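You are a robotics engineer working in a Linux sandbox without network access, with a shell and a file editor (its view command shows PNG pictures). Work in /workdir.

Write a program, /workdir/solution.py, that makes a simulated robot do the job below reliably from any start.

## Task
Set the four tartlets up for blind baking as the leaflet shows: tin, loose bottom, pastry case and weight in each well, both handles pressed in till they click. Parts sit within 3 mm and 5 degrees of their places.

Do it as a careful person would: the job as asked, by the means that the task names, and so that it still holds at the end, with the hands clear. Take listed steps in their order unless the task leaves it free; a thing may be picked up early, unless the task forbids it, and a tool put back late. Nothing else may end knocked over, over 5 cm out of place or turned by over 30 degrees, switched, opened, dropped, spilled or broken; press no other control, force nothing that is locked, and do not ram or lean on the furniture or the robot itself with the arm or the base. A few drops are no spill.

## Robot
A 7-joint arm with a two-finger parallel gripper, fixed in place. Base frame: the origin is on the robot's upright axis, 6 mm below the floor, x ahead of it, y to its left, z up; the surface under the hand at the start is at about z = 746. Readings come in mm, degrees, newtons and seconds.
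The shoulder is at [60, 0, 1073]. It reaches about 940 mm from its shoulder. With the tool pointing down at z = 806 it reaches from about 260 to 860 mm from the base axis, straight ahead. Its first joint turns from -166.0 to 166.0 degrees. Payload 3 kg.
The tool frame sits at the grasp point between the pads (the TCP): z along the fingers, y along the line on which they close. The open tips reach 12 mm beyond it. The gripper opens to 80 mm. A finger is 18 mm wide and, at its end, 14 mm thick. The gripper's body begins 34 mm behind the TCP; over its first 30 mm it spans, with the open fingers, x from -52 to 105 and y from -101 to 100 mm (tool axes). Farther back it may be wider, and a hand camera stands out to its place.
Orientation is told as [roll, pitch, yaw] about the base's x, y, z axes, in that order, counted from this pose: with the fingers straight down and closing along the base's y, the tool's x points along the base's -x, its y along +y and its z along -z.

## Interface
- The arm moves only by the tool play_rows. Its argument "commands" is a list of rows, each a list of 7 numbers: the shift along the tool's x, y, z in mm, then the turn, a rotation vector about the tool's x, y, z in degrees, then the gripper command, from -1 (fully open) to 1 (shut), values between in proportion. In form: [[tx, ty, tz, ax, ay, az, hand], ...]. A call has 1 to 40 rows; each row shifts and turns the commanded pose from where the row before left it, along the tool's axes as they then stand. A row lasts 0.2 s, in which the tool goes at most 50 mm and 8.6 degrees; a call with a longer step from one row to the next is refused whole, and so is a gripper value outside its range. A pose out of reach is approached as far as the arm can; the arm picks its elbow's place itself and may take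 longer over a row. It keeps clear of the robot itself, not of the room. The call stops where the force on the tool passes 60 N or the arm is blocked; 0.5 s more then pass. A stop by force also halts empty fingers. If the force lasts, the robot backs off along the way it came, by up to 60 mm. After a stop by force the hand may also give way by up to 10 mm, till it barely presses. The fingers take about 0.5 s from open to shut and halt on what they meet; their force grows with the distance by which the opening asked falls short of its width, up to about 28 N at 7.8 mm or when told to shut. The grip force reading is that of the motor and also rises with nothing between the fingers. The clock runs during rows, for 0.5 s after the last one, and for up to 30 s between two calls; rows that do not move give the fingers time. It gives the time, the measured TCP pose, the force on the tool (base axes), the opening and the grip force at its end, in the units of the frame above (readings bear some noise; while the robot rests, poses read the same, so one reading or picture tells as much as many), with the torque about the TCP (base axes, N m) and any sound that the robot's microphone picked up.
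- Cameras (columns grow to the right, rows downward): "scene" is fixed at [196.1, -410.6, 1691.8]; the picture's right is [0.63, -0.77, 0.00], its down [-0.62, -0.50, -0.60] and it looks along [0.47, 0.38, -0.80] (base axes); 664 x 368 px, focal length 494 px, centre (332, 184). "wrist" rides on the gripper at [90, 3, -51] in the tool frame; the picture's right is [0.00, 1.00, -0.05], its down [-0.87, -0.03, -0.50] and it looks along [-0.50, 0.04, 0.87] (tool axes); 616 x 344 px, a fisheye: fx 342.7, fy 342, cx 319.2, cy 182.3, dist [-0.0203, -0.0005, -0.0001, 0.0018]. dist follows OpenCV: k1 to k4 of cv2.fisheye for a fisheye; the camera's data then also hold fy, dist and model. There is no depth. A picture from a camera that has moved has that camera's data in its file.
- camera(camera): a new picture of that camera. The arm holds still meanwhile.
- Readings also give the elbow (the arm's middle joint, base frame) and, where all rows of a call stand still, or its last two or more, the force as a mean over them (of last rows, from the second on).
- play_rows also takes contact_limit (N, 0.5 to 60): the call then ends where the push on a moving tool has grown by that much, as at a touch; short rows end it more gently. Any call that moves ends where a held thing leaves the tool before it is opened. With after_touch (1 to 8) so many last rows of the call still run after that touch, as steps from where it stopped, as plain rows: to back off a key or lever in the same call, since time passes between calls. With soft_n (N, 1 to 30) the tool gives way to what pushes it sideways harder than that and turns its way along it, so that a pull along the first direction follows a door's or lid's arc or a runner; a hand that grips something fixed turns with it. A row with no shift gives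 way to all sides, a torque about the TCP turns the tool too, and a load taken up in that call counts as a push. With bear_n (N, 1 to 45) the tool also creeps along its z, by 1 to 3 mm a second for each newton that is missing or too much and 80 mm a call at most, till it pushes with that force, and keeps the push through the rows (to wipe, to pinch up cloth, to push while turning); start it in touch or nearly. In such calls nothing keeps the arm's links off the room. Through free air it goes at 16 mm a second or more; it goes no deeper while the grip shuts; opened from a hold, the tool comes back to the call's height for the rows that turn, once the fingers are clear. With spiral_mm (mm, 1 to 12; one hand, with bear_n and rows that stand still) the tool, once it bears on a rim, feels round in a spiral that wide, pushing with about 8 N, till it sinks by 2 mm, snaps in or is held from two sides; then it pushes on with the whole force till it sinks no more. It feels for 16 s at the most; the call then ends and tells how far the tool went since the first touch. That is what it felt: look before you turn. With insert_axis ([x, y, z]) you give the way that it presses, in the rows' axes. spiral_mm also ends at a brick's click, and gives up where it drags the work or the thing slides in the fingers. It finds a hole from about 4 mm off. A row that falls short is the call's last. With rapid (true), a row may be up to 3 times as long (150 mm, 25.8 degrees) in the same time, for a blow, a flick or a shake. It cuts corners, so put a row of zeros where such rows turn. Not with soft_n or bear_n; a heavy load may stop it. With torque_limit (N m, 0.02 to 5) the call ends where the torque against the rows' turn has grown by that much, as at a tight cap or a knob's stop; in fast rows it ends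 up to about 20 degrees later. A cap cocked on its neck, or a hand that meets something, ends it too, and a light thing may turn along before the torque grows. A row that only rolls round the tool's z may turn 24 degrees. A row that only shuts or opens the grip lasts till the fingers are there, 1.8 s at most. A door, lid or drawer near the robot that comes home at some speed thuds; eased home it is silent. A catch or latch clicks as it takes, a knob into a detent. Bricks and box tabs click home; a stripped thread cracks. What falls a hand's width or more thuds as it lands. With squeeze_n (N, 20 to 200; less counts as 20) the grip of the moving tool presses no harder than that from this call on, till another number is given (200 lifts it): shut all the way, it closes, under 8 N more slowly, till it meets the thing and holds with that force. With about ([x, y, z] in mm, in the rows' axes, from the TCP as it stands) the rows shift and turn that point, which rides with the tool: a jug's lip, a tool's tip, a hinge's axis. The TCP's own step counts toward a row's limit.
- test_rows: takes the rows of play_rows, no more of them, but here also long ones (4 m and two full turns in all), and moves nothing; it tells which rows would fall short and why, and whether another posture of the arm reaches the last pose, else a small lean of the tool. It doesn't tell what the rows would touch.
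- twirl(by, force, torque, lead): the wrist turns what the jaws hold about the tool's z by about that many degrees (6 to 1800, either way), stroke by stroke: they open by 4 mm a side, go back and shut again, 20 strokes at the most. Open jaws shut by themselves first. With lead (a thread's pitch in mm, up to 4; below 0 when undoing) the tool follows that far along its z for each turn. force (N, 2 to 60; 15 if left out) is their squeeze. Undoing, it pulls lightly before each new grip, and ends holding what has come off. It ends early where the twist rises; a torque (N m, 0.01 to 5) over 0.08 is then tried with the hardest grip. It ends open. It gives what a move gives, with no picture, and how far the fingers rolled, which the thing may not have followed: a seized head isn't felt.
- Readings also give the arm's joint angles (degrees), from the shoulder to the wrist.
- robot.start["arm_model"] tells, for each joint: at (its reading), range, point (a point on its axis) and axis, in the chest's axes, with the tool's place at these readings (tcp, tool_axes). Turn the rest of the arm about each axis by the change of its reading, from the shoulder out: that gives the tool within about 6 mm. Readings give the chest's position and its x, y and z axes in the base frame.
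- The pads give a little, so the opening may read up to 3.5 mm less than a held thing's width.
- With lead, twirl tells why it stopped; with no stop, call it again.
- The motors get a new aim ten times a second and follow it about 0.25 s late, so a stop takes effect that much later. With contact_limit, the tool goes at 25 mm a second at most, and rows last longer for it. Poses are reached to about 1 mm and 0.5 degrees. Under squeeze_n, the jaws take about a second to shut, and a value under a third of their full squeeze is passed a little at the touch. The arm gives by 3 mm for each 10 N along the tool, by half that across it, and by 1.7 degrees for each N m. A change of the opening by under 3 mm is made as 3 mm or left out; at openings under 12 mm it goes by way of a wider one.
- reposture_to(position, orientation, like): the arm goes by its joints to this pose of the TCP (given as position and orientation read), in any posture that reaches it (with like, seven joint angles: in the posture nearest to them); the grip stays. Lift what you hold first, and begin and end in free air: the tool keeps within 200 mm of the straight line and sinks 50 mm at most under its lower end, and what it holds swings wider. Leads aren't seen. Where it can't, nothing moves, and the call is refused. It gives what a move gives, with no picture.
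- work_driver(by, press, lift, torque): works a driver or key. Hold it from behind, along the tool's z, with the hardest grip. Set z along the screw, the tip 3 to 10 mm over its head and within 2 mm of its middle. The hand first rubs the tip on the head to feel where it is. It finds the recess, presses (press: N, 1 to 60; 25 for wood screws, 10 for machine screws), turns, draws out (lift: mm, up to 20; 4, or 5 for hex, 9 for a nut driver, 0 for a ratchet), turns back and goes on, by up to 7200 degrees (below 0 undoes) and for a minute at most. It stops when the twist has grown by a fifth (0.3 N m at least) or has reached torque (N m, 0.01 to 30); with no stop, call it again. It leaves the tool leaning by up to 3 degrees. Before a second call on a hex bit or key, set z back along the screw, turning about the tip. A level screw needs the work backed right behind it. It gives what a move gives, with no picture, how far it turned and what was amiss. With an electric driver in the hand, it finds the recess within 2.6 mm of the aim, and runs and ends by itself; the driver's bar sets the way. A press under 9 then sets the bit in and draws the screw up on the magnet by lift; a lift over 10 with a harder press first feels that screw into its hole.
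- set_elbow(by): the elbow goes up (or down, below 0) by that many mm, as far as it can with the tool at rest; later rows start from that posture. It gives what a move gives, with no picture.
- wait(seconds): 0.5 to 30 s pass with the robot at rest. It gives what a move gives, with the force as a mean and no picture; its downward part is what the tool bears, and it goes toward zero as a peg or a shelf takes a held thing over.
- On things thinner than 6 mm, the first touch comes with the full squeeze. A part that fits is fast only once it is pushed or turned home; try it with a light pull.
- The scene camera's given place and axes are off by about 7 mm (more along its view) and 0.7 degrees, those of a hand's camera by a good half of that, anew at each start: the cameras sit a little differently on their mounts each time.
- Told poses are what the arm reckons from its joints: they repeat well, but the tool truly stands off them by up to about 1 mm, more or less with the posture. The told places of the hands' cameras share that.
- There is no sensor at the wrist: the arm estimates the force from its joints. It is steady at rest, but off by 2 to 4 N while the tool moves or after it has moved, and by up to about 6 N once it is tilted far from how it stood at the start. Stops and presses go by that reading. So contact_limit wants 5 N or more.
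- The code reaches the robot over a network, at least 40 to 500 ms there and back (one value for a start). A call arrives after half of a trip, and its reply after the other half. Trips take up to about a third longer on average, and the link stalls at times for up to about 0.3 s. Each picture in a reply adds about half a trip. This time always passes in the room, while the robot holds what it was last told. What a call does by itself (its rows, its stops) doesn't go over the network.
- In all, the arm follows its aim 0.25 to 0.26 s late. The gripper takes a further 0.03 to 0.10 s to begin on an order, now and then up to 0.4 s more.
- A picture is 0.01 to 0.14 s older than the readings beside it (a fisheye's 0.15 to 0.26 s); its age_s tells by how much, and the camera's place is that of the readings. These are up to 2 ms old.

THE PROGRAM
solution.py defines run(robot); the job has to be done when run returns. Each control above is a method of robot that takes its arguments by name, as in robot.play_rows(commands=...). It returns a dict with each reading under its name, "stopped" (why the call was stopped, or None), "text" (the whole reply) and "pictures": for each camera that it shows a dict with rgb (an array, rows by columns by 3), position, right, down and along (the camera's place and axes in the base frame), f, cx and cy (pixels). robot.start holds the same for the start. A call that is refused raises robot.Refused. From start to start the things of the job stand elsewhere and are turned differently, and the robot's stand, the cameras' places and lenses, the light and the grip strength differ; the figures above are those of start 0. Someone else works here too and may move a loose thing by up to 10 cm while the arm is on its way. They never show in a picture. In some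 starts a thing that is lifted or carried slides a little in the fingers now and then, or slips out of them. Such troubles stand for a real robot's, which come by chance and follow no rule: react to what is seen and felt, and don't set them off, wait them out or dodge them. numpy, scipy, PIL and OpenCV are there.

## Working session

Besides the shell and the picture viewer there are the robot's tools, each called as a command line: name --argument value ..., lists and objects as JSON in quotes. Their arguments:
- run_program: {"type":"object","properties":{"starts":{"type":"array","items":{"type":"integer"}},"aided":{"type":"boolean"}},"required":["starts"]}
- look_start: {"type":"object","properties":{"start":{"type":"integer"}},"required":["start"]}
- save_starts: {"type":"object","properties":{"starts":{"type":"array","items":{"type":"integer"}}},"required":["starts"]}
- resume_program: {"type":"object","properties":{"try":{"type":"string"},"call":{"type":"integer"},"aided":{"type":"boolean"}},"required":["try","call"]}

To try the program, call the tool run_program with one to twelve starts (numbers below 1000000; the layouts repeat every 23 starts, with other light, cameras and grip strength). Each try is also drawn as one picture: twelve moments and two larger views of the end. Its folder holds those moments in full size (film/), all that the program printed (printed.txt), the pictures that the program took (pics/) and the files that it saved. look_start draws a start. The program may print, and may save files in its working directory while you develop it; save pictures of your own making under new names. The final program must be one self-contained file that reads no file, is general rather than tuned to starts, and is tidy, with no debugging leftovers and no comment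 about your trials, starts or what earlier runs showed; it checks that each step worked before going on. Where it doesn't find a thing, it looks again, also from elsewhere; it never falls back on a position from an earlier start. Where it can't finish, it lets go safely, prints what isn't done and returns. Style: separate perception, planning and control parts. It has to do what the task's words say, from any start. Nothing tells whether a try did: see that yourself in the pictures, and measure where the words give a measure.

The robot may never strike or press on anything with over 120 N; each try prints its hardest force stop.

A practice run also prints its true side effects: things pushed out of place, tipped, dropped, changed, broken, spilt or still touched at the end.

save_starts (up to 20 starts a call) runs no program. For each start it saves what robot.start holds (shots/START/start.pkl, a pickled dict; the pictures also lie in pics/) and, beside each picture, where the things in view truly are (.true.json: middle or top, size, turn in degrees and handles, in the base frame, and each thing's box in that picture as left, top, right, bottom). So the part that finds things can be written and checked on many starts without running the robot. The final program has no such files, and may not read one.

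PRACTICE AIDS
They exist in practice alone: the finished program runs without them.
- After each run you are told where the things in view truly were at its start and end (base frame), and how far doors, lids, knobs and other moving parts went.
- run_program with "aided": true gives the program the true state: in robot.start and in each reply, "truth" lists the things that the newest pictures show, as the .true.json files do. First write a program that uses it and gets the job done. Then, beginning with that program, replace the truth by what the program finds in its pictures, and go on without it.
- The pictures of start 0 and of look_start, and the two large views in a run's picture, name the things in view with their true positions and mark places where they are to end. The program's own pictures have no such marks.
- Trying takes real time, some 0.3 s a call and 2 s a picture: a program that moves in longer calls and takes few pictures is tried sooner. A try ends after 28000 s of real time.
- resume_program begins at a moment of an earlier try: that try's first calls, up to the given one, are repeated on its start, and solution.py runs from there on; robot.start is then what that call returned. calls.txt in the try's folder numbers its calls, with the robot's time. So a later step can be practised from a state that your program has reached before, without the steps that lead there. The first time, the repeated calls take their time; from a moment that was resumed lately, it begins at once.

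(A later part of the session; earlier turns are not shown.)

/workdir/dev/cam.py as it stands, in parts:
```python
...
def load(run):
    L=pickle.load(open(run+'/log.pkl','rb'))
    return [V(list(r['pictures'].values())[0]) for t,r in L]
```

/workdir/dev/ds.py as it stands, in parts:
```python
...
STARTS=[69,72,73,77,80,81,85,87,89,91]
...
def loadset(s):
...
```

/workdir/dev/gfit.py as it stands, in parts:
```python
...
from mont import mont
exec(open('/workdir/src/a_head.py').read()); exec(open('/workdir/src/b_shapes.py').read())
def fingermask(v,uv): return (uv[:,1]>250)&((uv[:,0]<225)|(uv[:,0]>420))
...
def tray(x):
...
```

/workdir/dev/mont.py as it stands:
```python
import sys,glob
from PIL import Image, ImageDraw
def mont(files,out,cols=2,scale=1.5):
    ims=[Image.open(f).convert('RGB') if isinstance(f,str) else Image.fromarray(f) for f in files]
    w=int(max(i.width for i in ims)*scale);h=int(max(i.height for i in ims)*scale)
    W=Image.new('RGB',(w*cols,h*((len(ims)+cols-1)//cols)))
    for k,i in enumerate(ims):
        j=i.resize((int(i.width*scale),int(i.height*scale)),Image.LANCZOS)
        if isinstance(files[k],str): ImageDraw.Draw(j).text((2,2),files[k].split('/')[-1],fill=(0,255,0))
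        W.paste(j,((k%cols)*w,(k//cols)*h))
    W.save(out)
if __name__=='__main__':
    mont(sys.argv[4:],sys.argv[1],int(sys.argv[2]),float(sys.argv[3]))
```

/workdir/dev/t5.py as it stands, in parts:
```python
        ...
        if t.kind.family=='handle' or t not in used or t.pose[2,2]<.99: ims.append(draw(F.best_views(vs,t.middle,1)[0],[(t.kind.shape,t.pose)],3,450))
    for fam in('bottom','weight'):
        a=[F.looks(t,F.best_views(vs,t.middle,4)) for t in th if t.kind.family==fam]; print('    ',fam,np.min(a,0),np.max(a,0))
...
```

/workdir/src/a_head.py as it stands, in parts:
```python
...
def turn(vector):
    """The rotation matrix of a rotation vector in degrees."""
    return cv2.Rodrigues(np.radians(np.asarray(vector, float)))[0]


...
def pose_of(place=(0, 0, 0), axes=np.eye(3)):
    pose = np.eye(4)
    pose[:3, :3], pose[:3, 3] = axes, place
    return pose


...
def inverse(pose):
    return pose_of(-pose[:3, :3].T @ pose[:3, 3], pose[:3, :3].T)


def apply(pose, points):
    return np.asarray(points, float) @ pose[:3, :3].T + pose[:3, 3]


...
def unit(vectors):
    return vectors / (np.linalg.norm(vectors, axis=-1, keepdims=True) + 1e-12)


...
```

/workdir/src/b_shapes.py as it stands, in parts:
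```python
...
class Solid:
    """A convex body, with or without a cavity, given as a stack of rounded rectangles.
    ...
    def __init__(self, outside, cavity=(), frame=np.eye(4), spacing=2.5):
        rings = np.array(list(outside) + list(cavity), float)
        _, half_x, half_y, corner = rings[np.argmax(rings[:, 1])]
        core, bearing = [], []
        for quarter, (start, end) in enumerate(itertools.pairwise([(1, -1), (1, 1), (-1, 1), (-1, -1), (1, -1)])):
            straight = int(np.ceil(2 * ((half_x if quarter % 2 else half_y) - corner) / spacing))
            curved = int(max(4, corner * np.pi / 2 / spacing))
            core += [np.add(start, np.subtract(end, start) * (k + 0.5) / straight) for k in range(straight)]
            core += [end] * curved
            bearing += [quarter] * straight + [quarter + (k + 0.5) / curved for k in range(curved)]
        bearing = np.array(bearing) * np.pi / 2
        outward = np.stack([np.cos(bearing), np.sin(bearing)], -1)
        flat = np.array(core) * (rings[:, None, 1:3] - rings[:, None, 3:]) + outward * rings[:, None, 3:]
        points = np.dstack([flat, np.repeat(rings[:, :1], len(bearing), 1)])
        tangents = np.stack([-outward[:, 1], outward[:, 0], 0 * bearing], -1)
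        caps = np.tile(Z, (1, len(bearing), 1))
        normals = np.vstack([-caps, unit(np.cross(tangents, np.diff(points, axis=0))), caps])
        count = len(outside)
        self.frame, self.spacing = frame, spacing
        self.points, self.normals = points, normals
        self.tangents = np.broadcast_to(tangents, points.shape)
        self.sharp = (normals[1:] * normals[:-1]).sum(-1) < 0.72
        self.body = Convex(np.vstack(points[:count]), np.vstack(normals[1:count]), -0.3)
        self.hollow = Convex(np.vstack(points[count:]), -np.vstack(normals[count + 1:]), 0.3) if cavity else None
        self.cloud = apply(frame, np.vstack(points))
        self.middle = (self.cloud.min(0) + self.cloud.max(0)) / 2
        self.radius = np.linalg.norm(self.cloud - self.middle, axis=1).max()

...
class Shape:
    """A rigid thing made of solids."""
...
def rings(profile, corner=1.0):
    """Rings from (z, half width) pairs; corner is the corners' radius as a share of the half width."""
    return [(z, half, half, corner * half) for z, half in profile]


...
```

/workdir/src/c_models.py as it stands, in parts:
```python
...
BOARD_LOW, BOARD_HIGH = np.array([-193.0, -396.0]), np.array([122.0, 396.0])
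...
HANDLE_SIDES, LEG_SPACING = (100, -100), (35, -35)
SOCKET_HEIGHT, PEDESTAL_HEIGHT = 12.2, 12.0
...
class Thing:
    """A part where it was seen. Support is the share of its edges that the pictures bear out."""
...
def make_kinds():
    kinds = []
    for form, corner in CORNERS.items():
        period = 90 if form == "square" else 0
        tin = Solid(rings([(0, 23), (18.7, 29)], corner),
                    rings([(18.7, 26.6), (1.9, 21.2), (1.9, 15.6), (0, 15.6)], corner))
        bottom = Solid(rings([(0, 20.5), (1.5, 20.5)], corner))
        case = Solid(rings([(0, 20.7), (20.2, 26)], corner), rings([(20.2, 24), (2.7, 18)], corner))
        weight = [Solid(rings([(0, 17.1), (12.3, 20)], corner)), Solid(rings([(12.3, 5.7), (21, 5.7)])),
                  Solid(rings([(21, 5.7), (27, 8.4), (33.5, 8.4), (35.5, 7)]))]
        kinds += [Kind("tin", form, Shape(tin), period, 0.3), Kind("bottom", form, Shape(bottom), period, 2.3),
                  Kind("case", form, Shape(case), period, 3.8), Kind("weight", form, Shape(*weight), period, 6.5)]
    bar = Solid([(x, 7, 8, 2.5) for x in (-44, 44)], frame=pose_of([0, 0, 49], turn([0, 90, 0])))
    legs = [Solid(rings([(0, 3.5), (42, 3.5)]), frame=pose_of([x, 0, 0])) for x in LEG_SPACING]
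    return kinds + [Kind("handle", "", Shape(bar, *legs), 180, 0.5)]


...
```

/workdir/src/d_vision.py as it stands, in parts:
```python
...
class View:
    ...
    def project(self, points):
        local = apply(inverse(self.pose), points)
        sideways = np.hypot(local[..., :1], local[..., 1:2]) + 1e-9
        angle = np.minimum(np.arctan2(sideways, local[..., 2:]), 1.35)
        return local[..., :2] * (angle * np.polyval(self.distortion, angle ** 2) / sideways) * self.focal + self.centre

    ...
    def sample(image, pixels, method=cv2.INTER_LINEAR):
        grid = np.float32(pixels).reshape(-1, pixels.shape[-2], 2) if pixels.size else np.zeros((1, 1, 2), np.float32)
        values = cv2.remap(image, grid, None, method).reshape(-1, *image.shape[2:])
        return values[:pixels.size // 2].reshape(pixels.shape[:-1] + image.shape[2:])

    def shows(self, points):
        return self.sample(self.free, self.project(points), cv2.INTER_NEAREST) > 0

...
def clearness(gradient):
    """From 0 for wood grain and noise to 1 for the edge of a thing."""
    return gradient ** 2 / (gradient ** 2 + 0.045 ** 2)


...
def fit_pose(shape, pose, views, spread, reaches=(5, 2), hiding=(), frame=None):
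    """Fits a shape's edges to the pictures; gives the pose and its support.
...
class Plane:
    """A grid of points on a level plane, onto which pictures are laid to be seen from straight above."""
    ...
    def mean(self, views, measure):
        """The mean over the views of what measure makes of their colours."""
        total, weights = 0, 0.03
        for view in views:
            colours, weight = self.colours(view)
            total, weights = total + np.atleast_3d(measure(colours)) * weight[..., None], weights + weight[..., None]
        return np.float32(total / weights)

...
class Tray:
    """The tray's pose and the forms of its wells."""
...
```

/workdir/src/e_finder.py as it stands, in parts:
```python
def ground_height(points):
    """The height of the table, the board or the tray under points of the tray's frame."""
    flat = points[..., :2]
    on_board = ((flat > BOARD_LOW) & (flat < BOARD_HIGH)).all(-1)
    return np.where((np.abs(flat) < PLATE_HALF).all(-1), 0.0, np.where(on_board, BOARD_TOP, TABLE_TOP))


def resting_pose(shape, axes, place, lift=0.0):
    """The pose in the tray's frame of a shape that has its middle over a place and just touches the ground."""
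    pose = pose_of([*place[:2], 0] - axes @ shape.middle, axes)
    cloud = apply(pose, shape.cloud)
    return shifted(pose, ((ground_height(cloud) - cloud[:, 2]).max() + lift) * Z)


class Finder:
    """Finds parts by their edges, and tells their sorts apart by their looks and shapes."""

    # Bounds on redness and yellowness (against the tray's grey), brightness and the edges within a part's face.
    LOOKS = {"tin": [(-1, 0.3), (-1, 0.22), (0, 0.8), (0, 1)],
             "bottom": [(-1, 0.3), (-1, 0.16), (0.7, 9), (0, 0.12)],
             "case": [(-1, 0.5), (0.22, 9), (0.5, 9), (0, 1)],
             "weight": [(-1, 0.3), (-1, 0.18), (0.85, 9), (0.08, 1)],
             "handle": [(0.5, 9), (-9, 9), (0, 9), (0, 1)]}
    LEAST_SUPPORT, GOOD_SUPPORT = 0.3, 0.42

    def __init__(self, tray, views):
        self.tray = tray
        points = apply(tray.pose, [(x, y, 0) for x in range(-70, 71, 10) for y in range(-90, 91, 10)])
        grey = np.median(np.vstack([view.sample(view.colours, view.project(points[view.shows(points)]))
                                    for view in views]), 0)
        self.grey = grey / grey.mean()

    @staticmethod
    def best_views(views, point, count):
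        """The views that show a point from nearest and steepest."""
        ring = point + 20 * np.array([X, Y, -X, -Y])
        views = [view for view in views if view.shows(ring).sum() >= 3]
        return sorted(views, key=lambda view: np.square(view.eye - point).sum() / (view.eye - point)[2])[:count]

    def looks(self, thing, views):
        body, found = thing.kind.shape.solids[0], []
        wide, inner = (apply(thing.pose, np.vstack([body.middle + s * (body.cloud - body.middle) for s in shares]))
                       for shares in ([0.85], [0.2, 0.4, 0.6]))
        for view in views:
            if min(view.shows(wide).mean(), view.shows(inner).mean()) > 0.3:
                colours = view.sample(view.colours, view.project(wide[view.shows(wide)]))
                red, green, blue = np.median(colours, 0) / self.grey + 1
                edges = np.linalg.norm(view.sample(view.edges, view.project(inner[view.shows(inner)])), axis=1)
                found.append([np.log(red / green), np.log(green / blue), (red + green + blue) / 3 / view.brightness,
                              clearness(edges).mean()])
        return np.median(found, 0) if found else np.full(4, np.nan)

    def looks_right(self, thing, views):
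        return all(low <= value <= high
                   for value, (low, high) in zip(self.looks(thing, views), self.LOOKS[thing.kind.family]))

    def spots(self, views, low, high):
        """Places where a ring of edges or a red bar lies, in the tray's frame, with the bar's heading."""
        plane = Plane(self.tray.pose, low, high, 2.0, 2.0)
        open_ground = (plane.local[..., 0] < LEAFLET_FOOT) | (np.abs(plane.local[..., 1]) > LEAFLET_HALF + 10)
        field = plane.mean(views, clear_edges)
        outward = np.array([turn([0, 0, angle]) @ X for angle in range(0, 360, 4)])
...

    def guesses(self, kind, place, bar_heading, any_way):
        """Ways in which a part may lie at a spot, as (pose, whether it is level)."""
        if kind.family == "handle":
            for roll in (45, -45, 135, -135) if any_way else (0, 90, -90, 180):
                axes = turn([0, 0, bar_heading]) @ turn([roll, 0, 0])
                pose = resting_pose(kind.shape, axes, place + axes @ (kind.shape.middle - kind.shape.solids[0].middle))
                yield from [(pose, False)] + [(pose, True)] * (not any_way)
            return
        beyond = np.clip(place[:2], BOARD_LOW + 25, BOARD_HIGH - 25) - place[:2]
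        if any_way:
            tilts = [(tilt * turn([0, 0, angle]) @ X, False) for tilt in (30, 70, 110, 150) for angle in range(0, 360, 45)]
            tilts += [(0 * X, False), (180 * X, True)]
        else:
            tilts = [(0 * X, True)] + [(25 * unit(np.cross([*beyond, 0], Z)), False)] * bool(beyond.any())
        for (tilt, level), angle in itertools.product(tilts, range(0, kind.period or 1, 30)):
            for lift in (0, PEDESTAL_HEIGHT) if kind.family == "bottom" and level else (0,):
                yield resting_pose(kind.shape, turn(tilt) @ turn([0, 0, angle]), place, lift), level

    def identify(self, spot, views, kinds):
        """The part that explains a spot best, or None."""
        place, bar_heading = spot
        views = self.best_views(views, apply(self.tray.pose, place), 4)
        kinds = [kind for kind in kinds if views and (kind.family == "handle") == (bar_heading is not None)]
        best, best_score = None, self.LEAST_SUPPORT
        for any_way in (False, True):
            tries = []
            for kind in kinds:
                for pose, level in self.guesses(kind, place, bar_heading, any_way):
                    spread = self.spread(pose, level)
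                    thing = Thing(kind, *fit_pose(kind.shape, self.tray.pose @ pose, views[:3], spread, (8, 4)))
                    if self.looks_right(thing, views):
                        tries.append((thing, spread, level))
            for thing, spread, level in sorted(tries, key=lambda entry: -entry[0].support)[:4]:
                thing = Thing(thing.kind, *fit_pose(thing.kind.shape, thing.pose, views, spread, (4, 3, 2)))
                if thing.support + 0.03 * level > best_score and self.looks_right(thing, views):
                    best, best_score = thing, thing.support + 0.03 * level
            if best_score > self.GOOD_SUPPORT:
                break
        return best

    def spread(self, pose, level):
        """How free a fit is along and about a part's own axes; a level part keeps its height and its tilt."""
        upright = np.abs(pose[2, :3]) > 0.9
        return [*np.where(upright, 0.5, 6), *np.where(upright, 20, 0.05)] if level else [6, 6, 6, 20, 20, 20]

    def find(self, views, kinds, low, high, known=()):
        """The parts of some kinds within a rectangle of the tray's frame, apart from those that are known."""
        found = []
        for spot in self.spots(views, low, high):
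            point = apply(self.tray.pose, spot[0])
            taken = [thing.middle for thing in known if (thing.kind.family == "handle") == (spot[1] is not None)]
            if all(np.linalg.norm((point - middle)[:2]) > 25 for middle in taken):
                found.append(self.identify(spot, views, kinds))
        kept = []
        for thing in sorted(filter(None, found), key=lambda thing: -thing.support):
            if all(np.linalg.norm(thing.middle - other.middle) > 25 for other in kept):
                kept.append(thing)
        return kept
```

View /workdir/v/m.png

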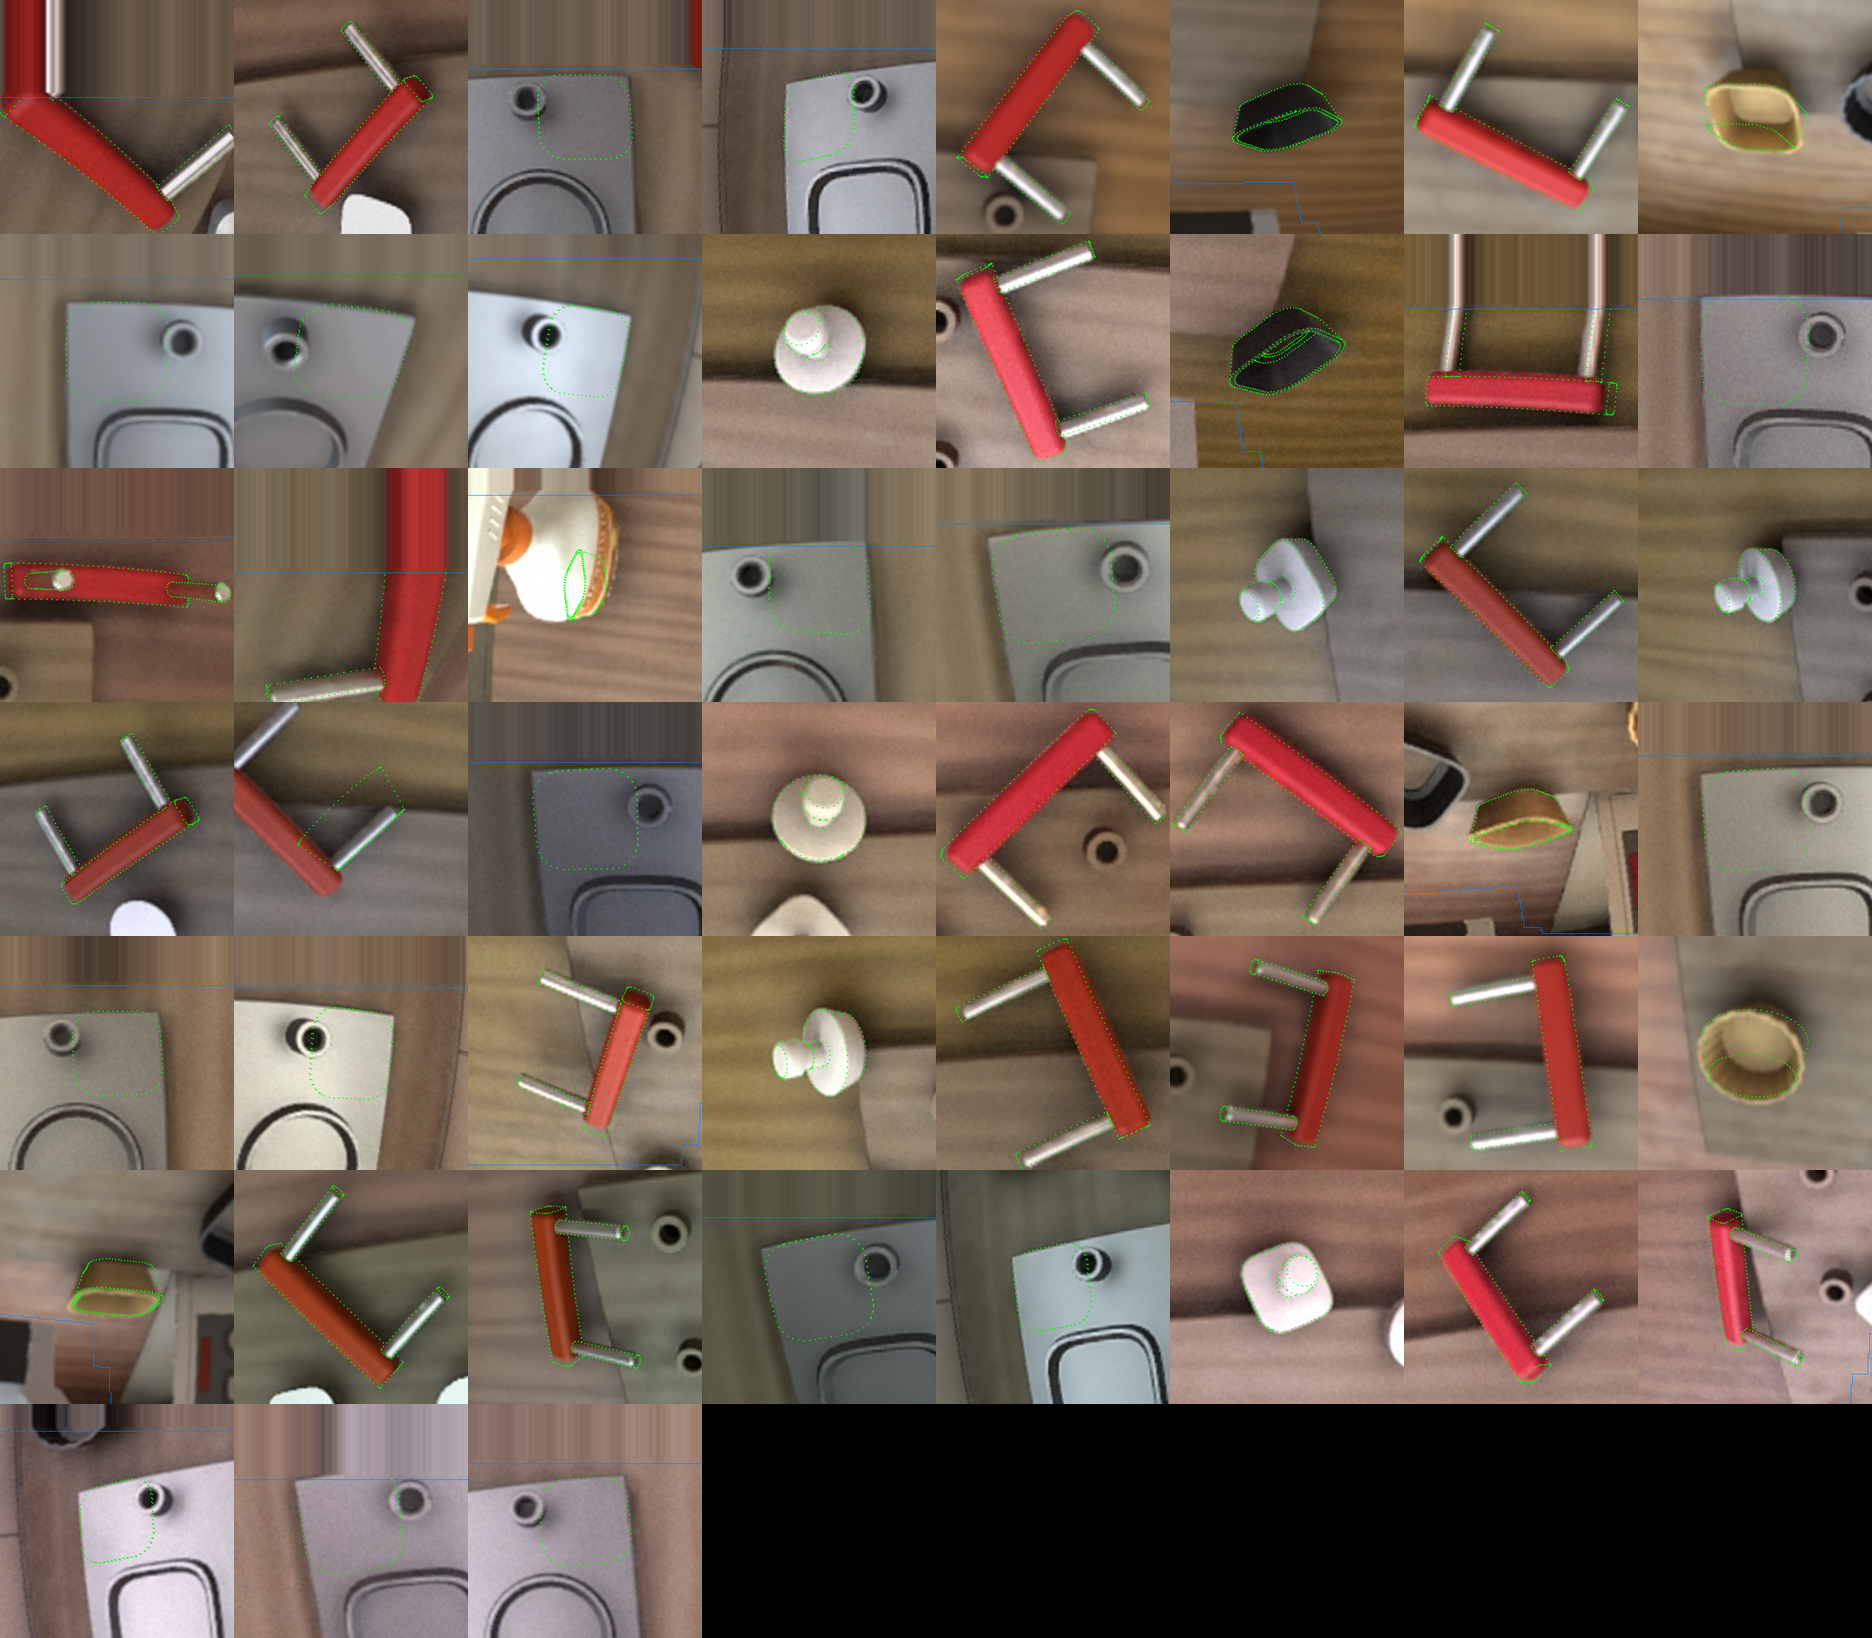

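```bash
cd /workdir/dev && cat > t6.py <<'E'
from ds import *
TR=pickle.load(open('trays.pkl','rb')); TH=pickle.load(open('things.pkl','rb')); D=[]
for s in STARTS:
    V,mount,truth,L=loadset(s); pose,forms,m=TR[s]; mount[:]=m
    vs=V['A']+V['B']+V['T']+V['N']
    for n,p in TH[s]:
        if n=='handle': D.append([p,Finder.best_views(vs,apply(p,[0,0,28]),3)])
    del V,L,vs
def H(x):
    L,a,b,c,r,z0,zc,e,sp=x
    prof=[(-L,a-e,b-e,max(c-e,.3)),(-L+.3*e,a-.3*e,b-.3*e,max(c-.3*e,.3)),(-L+e,a,b,c)]; prof+=[(-p[0],*p[1:]) for p in prof[::-1]]
    bar=Solid(prof,frame=pose_of([0,0,zc],turn([0,90,0])))
    return Shape(bar,*[Solid(rings([(z0,r),(zc-a,r)]),frame=pose_of([q,0,0])) for q in(sp,-sp)])
def score(x,upd=False):
    h=H(x); S=[]
    for d in D:
        p,s=fit_pose(h,d[0],d[1],[3]*6,(2,)); S.append(s)
        if upd: d[0]=p
    return np.mean(S)
x=np.array([44,7,8,3,3.5,0,49,3,35.]); b=score(x,True); print(b)
for st in (.6,.3):
    for i in (0,1,2,3,4,5,7,8):
        for sg in(1,-1):
            for _ in range(3):
                y=x.copy(); y[i]+=sg*st; s=score(y)
                if s>b: b,x=s,y
                else: break
    b=score(x,True); print(x,b)
E
timeout 500 python3 t6.py
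```

```text
0.5216380631412109
[43.4  7.   8.   3.6  2.9  1.8 49.   3.  35. ] 0.5797103827631479
[43.1  7.3  7.7  3.3  2.6  1.5 49.   3.  35. ] 0.6019547448019116
```

```bash
cd /workdir && python3 - <<'E'
s=open('src/c_models.py').read()
old=s[s.index('    bar = Solid('):s.index('    return kinds + [')]
new='''    ends = [(41, 7, 8, 3.3), (43, 6.2, 7.2, 2.5), (43.8, 4.2, 5.2, 0.5)]
    bar = Solid([(-x, *ring) for x, *ring in ends[::-1]] + ends, frame=pose_of([0, 0, 49], turn([0, 90, 0])))
    legs = [Solid(rings([(0, 2.2), (1.5, 3), (42, 3)]), frame=pose_of([x, 0, 0])) for x in LEG_SPACING]
'''
open('src/c_models.py','w').write(s.replace(old,new))
s=open('src/b_shapes.py').read()
s=s.replace('''        self.cloud = apply(frame, np.vstack(points))
''','''        self.cloud = apply(frame, np.vstack([points[-1]] + [
            np.vstack(np.linspace(low, high, int(np.linalg.norm(high[0] - low[0]) / 5) + 1, endpoint=False))
            for low, high in itertools.pairwise(points)]))
''')
open('src/b_shapes.py','w').write(s)
s=open('src/e_finder.py').read()
old=s[s.index('    def identify('):s.index('    def spread(')]
new='''    def identify(self, spot, views, kinds, any_way):
        """The part that explains a spot best, or None."""
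        place, bar_heading = spot
        views = self.best_views(views, apply(self.tray.pose, place), 4)
        tries = []
        for kind in (kind for kind in kinds if views and (kind.family == "handle") == (bar_heading is not None)):
            for pose, level, bonus in self.guesses(kind, place, bar_heading, any_way):
                spread = self.spread(pose, level)
                thing = self.fit(Thing(kind, self.tray.pose @ pose), views[:3], spread, (8, 4))
                if self.looks_right(thing, views):
                    tries.append((thing, spread, bonus))
        tries = [(self.fit(thing, views, spread, (4, 3, 2)), bonus)
                 for thing, spread, bonus in sorted(tries, key=lambda entry: -entry[0].support - entry[2])[:5]]
        tries = [(thing.support + bonus, thing) for thing, bonus in tries
                 if thing.support > self.LEAST_SUPPORT and self.looks_right(thing, views) and self.depth(thing) < 5]
        return max(tries, key=lambda entry: entry[0])[1] if tries else None

    def fit(self, thing, views, spread, reaches, **options):
        pose, support = fit_pose(thing.kind.shape, thing.pose, views, spread, reaches, **options)
        return Thing(thing.kind, pose, support / self.USUAL_SUPPORT[thing.kind.family])

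    def depth(self, thing):
        """How deep a part would lie in the ground."""
        cloud = apply(inverse(self.tray.pose), thing.cloud)
        return np.percentile(ground_height(cloud) - cloud[:, 2], 95)

'''
s=s.replace(old,new)
old=s[s.index('    def guesses('):s.index('    def identify(')]
new='''    @staticmethod
    def guesses(kind, place, bar_heading, any_way):
        """Ways in which a part may lie at a spot, as (pose, whether it is level, a bonus for being likely)."""
        if kind.family == "handle":
            for roll, slide in itertools.product(range(0, 360, 45 if any_way else 90), (-4, 0, 4)):
                axes = turn([0, 0, bar_heading]) @ turn([roll, 0, 0])
                offset = kind.shape.middle - kind.shape.solids[0].middle + slide * X
                for level in {False, roll % 90 == 0}:
                    yield resting_pose(kind.shape, axes, place + axes @ offset), level, 0.03 * level
            return
        inward = np.clip(place[:2], BOARD_LOW + 25, BOARD_HIGH - 25) - place[:2]
        tilts = [(0 * X, True, 0.06)] + [(25 * unit(np.cross([*inward, 0], Z)), False, 0)] * bool(inward.any())
        if any_way:
            tilts += [(0 * X, False, 0), (180 * X, True, -0.06)]
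            tilts += [(tilt * turn([0, 0, angle]) @ X, False, -tilt / 1000)
                      for tilt in (30, 70, 110, 150) for angle in range(0, 360, 45)]
        for (tilt, level, bonus), angle in itertools.product(tilts, range(0, kind.period or 1, 30)):
            if kind.family != "bottom" or np.linalg.norm(tilt) < 90:
                for lift in (0, PEDESTAL_HEIGHT) if kind.family == "bottom" and level else (0,):
                    yield resting_pose(kind.shape, turn(tilt) @ turn([0, 0, angle]), place, lift), level, bonus

'''
s=s.replace(old,new)
s=s.replace('    LEAST_SUPPORT, GOOD_SUPPORT = 0.3, 0.42\n','    USUAL_SUPPORT = {"tin": 0.52, "bottom": 0.8, "case": 0.52, "weight": 0.58, "handle": 0.58}\n    LEAST_SUPPORT = 0.55\n')
s=s.replace('low, high, known=()):','low, high, known=(), any_way=False):').replace('self.identify(spot, views, kinds))','self.identify(spot, views, kinds, any_way))')
open('src/e_finder.py','w').write(s)
E
cd dev && sed -i "s/^    for fam in('bottom','weight'):/    for fam in():/" t5.py && timeout 570 python3 t5.py
```

```text
== 69 29 18 10.6s min sup 0.93
   extra handle [-137.   -140.96    1.88] tilt 93 sup 1.05 [1.37 0.11 0.88 0.3 ]
   extra handle [-170.42  163.18    1.88] tilt 90 sup 1.00 [1.35 0.11 0.92 0.23]
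== 72 29 18 11.3s min sup 0.74
   square tartlet tin | square tin [ 0.64 -0.   -0.49] tilt 22 22 yaw 4 sup 0.94 [0.13 0.1  0.27 0.5 ]
   square pastry case | square case [ 0.17 -0.83 -0.82] tilt 0 2 yaw 0 sup 0.74 [0.25 0.49 0.93 0.44]
   extra handle [-212.61  377.65   -1.83] tilt 90 sup 1.05 [1.33 0.13 0.81 0.25]
   extra handle [-177.58  -71.09    1.33] tilt 90 sup 0.97 [1.3  0.08 0.9  0.38]
== 73 29 18 11.2s min sup 0.67
   square tartlet tin | square tin [-0.36 -0.92  0.01] tilt 18 18 yaw 2 sup 0.84 [0.12 0.09 0.28 0.54]
   round pie weight | round weight [-1.25  0.52  0.26] tilt 26 26 yaw 0 sup 0.87 [0.02 0.03 1.87 0.29]
   extra handle [-158.17 -299.58   -0.23] tilt 92 sup 0.91 [ 1.1  -0.13  1.03  0.42]
   extra handle [-232.18  203.52   -7.79] tilt 92 sup 0.79 [ 1.15 -0.13  1.02  0.39]
== 77 29 19 10.6s min sup 0.57
   rack handle | handle [0.11 0.88 0.19] tilt 180 180 yaw 0 sup 0.84 [ 1.07 -0.    0.78  0.37]
   extra handle [-138.98 -141.41    0.72] tilt 90 sup 0.92 [ 1.23 -0.02  0.9   0.31]
   extra square case [-323.63 -510.33   -0.07] tilt 29 sup 0.57 [0.41 0.5  1.19 0.5 ]
== 80 30 18 10.7s min sup 0.70
   square pie weight | square weight [0.64 1.57 2.64] tilt 28 26 yaw -5 sup 0.88 [0.02 0.05 1.49 0.4 ]
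   round pie weight | round weight [ 1.89 -1.59 -0.75] tilt 32 30 yaw 0 sup 0.81 [0.01 0.04 1.67 0.45]
   rack handle | handle [-0.49  0.49  3.04] tilt 90 90 yaw 0 sup 0.87 [0.93 0.32 0.87 0.21]
   extra handle [-198.66 -262.82    0.61] tilt 90 sup 0.99 [0.86 0.25 0.9  0.47]
== 81 28 18 11.0s min sup 0.81
   square pastry case | square case [-0.03  0.69 -0.64] tilt 24 23 yaw 5 sup 0.86 [0.31 0.42 0.76 0.69]
   round pie weight | round weight [0.22 0.94 0.47] tilt 36 37 yaw 0 sup 1.09 [0.03 0.03 1.6  0.36]
   extra handle [-220.79 -301.03   -6.12] tilt 103 sup 0.99 [ 1.44 -0.32  0.8   0.41]
   extra handle [-179.43  331.82    1.71] tilt 90 sup 0.97 [ 1.33 -0.25  0.87  0.28]
== 85 28 18 11.2s min sup 0.74
   round pie weight | round weight [-0.05  1.27  0.91] tilt 35 34 yaw 0 sup 0.80 [-0.01  0.03  1.9   0.31]
   extra handle [ -88.12 -399.74    1.01] tilt 90 sup 0.94 [0.95 0.26 1.02 0.34]
   extra handle [-192.26  260.3     0.9 ] tilt 97 sup 0.93 [1.11 0.39 0.85 0.27]
== 87 28 18 11.0s min sup 0.62
   square pastry case | square case [-0.96  2.87 -1.04] tilt 23 22 yaw 2 sup 0.72 [0.24 0.46 0.74 0.59]
   rack handle | handle [ 0.05 -0.97  1.73] tilt 105 106 yaw 0 sup 0.96 [1.14 0.22 0.73 0.41]
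   rack handle | handle [ 1.32 -1.09 -0.77] tilt 93 91 yaw 0 sup 0.85 [1.17 0.18 0.76 0.25]
== 89 27 18 10.0s min sup 0.92
   extra handle [-177.12  207.12    2.13] tilt 90 sup 1.02 [0.94 0.65 0.87 0.48]
   extra handle [-139.21 -404.83   -3.32] tilt 108 sup 0.92 [0.93 0.61 0.83 0.37]
== 91 27 18 9.8s min sup 0.81
   square pie weight | square weight [ 0.59 -0.74 -0.72] tilt 26 25 yaw 4 sup 1.04 [0.02 0.04 1.85 0.23]
   extra handle [-214.95  182.68   -3.94] tilt 84 sup 1.12 [ 1.25 -0.19  0.95  0.31]
   extra handle [ -94.96 -397.73    0.93] tilt 117 sup 0.82 [ 1.11 -0.15  0.9   0.59]
```

```bash
cd /workdir/dev && cat > t7.py <<'E'
from ds import *
TR=pickle.load(open('trays.pkl','rb')); ims=[]
for s in STARTS[:8]:
    V,mount,truth,L=loadset(s); pose,forms,m=TR[s]; mount[:]=m
    xs=np.arange(150,520,1.5); zs=np.arange(300,-60,-1.5); tot=0;cnt=1
    for y in [-480,-440,-400,-360,-320,320,360,400,440,480]:
        P=apply(pose,np.dstack([np.tile(xs,(len(zs),1)),np.full((len(zs),len(xs)),y),np.tile(zs[:,None],(1,len(xs)))]))
        for v in V['B']+V['N']+V['T']:
            u=v.project(P); t=unit(v.project(P+pose[:3,1])-u); f=v.sample(v.edges,u); ok=v.shows(P)
            r=f[...,0]*(t[...,1]**2-t[...,0]**2)-f[...,1]*2*t[...,0]*t[...,1]
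            tot=tot+ok*clearness(np.maximum(r,0)*2); cnt=cnt+ok
    im=np.uint8(np.repeat(np.clip(tot/(cnt+5)*500,0,255)[...,None],3,2)); im=np.ascontiguousarray(im)
    for x in (200,300,400,500): im[:,int((x-150)/1.5),1]=160
    for z in (0,100,200): im[int((300-z)/1.5),:,1]=160
    ims.append(im)
mont(ims,'/workdir/v/m.png',4,1.5)
E
python3 t7.py
```

```text
(no output)
```

View /workdir/v/m.png

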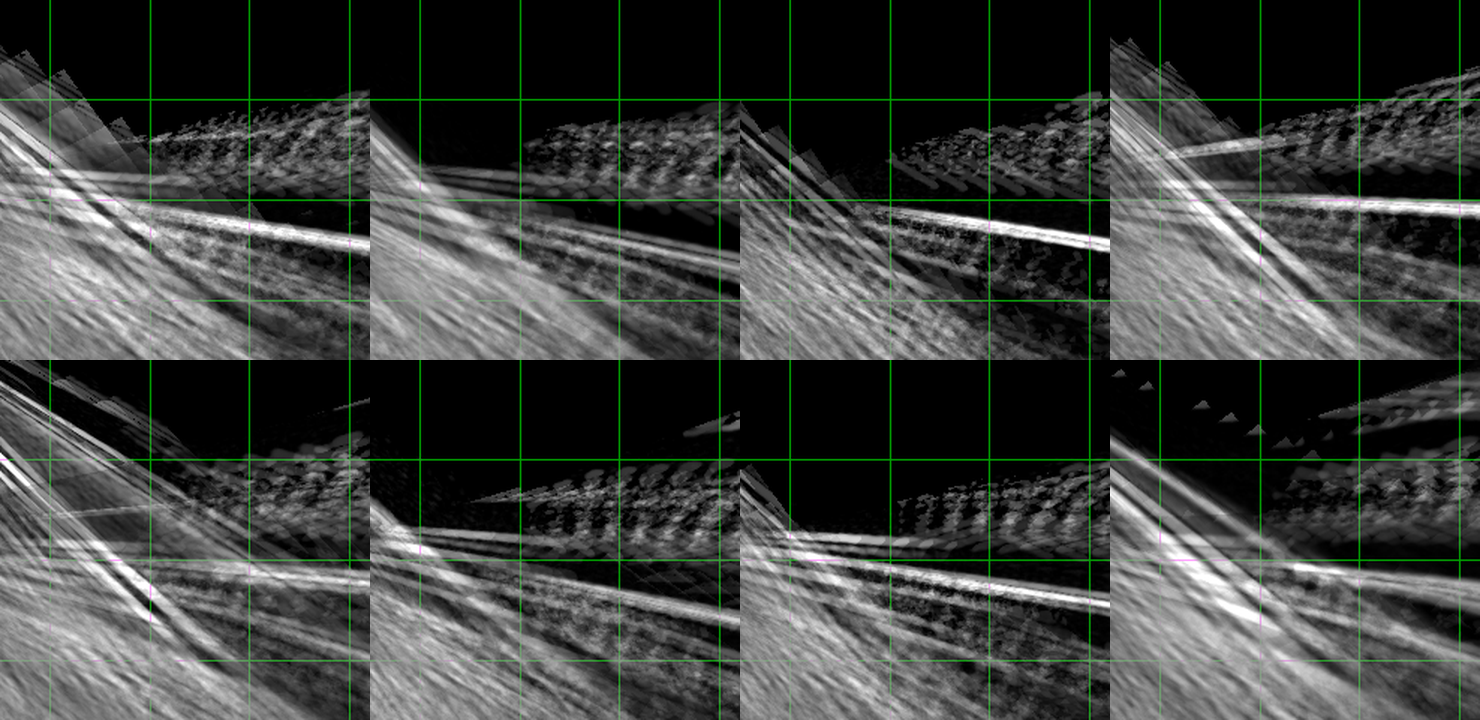

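```bash
cd /workdir/dev && cat > t8.py <<'E'
from ds import *
TR=pickle.load(open('trays.pkl','rb')); ims=[]
for s in STARTS[:9]:
    L=pickle.load(open(f'/workdir/runs/007_start{s}/log.pkl','rb')); p=L[0][1]['pictures']['scene']; pose=TR[s][0]
    A=np.array([p['right'],p['down'],p['along']]).T; im=np.array(p['rgb'])
    for (x,z),c in [((280,100),(0,255,0)),((330,100),(255,0,0)),((280,150),(0,128,255))]:
        q=(apply(pose,[(x,y,z) for y in range(-700,701,25)])-p['position'])@A; u=q[:,:2]/q[:,2:]*p['f']+[p['cx'],p['cy']]
        for w in u: cv2.circle(im,tuple(np.int32(w)),1,c,-1)
    ims.append(im)
mont(ims,'/workdir/v/m.png',3,.9)
E
python3 t8.py
```

```text
(no output)
```

View /workdir/v/m.png

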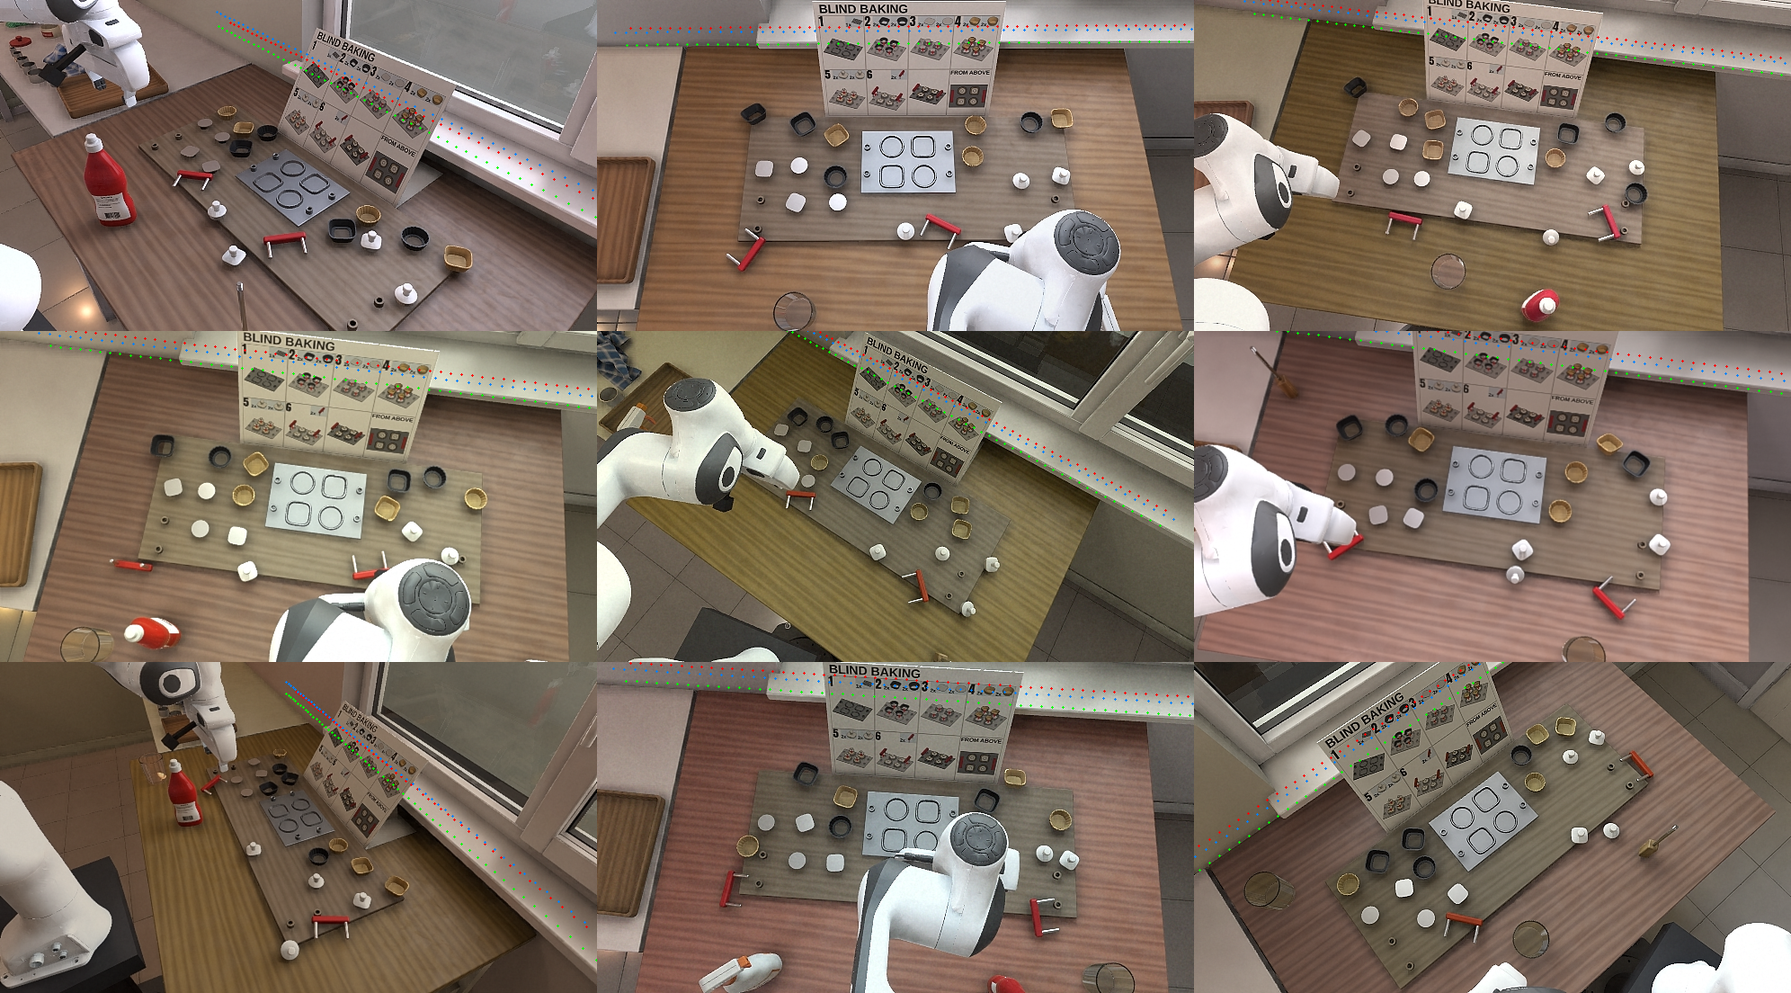

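```bash
cd /workdir && cat > src/f_clutter.py <<'E'


def find_clutter(tray, views):
    """Points on whatever else stands beside the board: the places that no view shows to be empty."""
    cell = 15
    x, y, z = np.meshgrid(np.arange(-600, 260, cell), np.arange(-750, 751, cell),
                          TABLE_TOP + np.arange(20, 330, cell), indexing="ij")
    local = np.stack([x, y, z], -1)
    points = apply(tray.pose, local)
    shown, empty = np.zeros(x.shape), np.zeros(x.shape)
    for view in views:
        edges = np.uint8(clearness(np.linalg.norm(view.edges, axis=-1)) > 0.55) * view.free
        _, labels, stats, _ = cv2.connectedComponentsWithStats(edges)
        plain = (stats[labels, cv2.CC_STAT_AREA] < 25) | (edges == 0)
        open_space = ndimage.distance_transform_edt(ndimage.distance_transform_edt(plain) < 45) < 38
        shows = view.shows(points)
        shown += shows
        empty += shows & (view.sample(np.uint8(open_space), view.project(points), cv2.INTER_NEAREST) > 0)
    beside = ((local[..., :2] < BOARD_LOW - 60) | (np.abs(y)[..., None] > BOARD_HIGH[1] + 60)).any(-1)
    filled = beside & (shown >= 3) & (empty <= 0.15 * shown)
    for level in range(1, filled.shape[2]):
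        filled[..., level] &= ndimage.binary_dilation(filled[..., level - 1])
    return points[filled]
E
cd dev && cat > t9.py <<'E'
from ds import *
TR=pickle.load(open('trays.pkl','rb')); ims=[]
for s in STARTS:
    V,mount,truth,L=loadset(s); pose,forms,m=TR[s]; mount[:]=m; tr=Tray(pose,forms,1); t0=time.time()
    P=find_clutter(tr,sum([V[k] for k in sys.argv[1]],[])); print(s,len(P),time.time()-t0)
    pl=Plane(pose,(-600,-750),(260,750),TABLE_TOP,3.0); im=np.uint8(np.clip(pl.mean(V['A']+V['B'],lambda c:c),0,255))
    Q=apply(inverse(pose),P); Q=Q[np.argsort(Q[:,2])]
    for q in Q:
        c=cv2.applyColorMap(np.uint8([[min(255,(q[2]-TABLE_TOP)/330*255)]]),cv2.COLORMAP_JET)[0,0,::-1]
        cv2.circle(im,(int((q[0]+600)/3),int((q[1]+750)/3)),1,tuple(map(int,c)),-1)
    ims.append(im)
mont(ims,'/workdir/v/m.png',5,1.3)
E
python3 t9.py ABC
```

```text
69 13085 0.541144609451294
72 7711 0.39951658248901367
73 8533 0.4087843894958496
77 9145 0.41456079483032227
80 7563 0.4269137382507324
81 7733 0.42890143394470215
85 8867 0.4142115116119385
87 9421 0.41234898567199707
89 9093 0.4054107666015625
91 7192 0.4257984161376953
```

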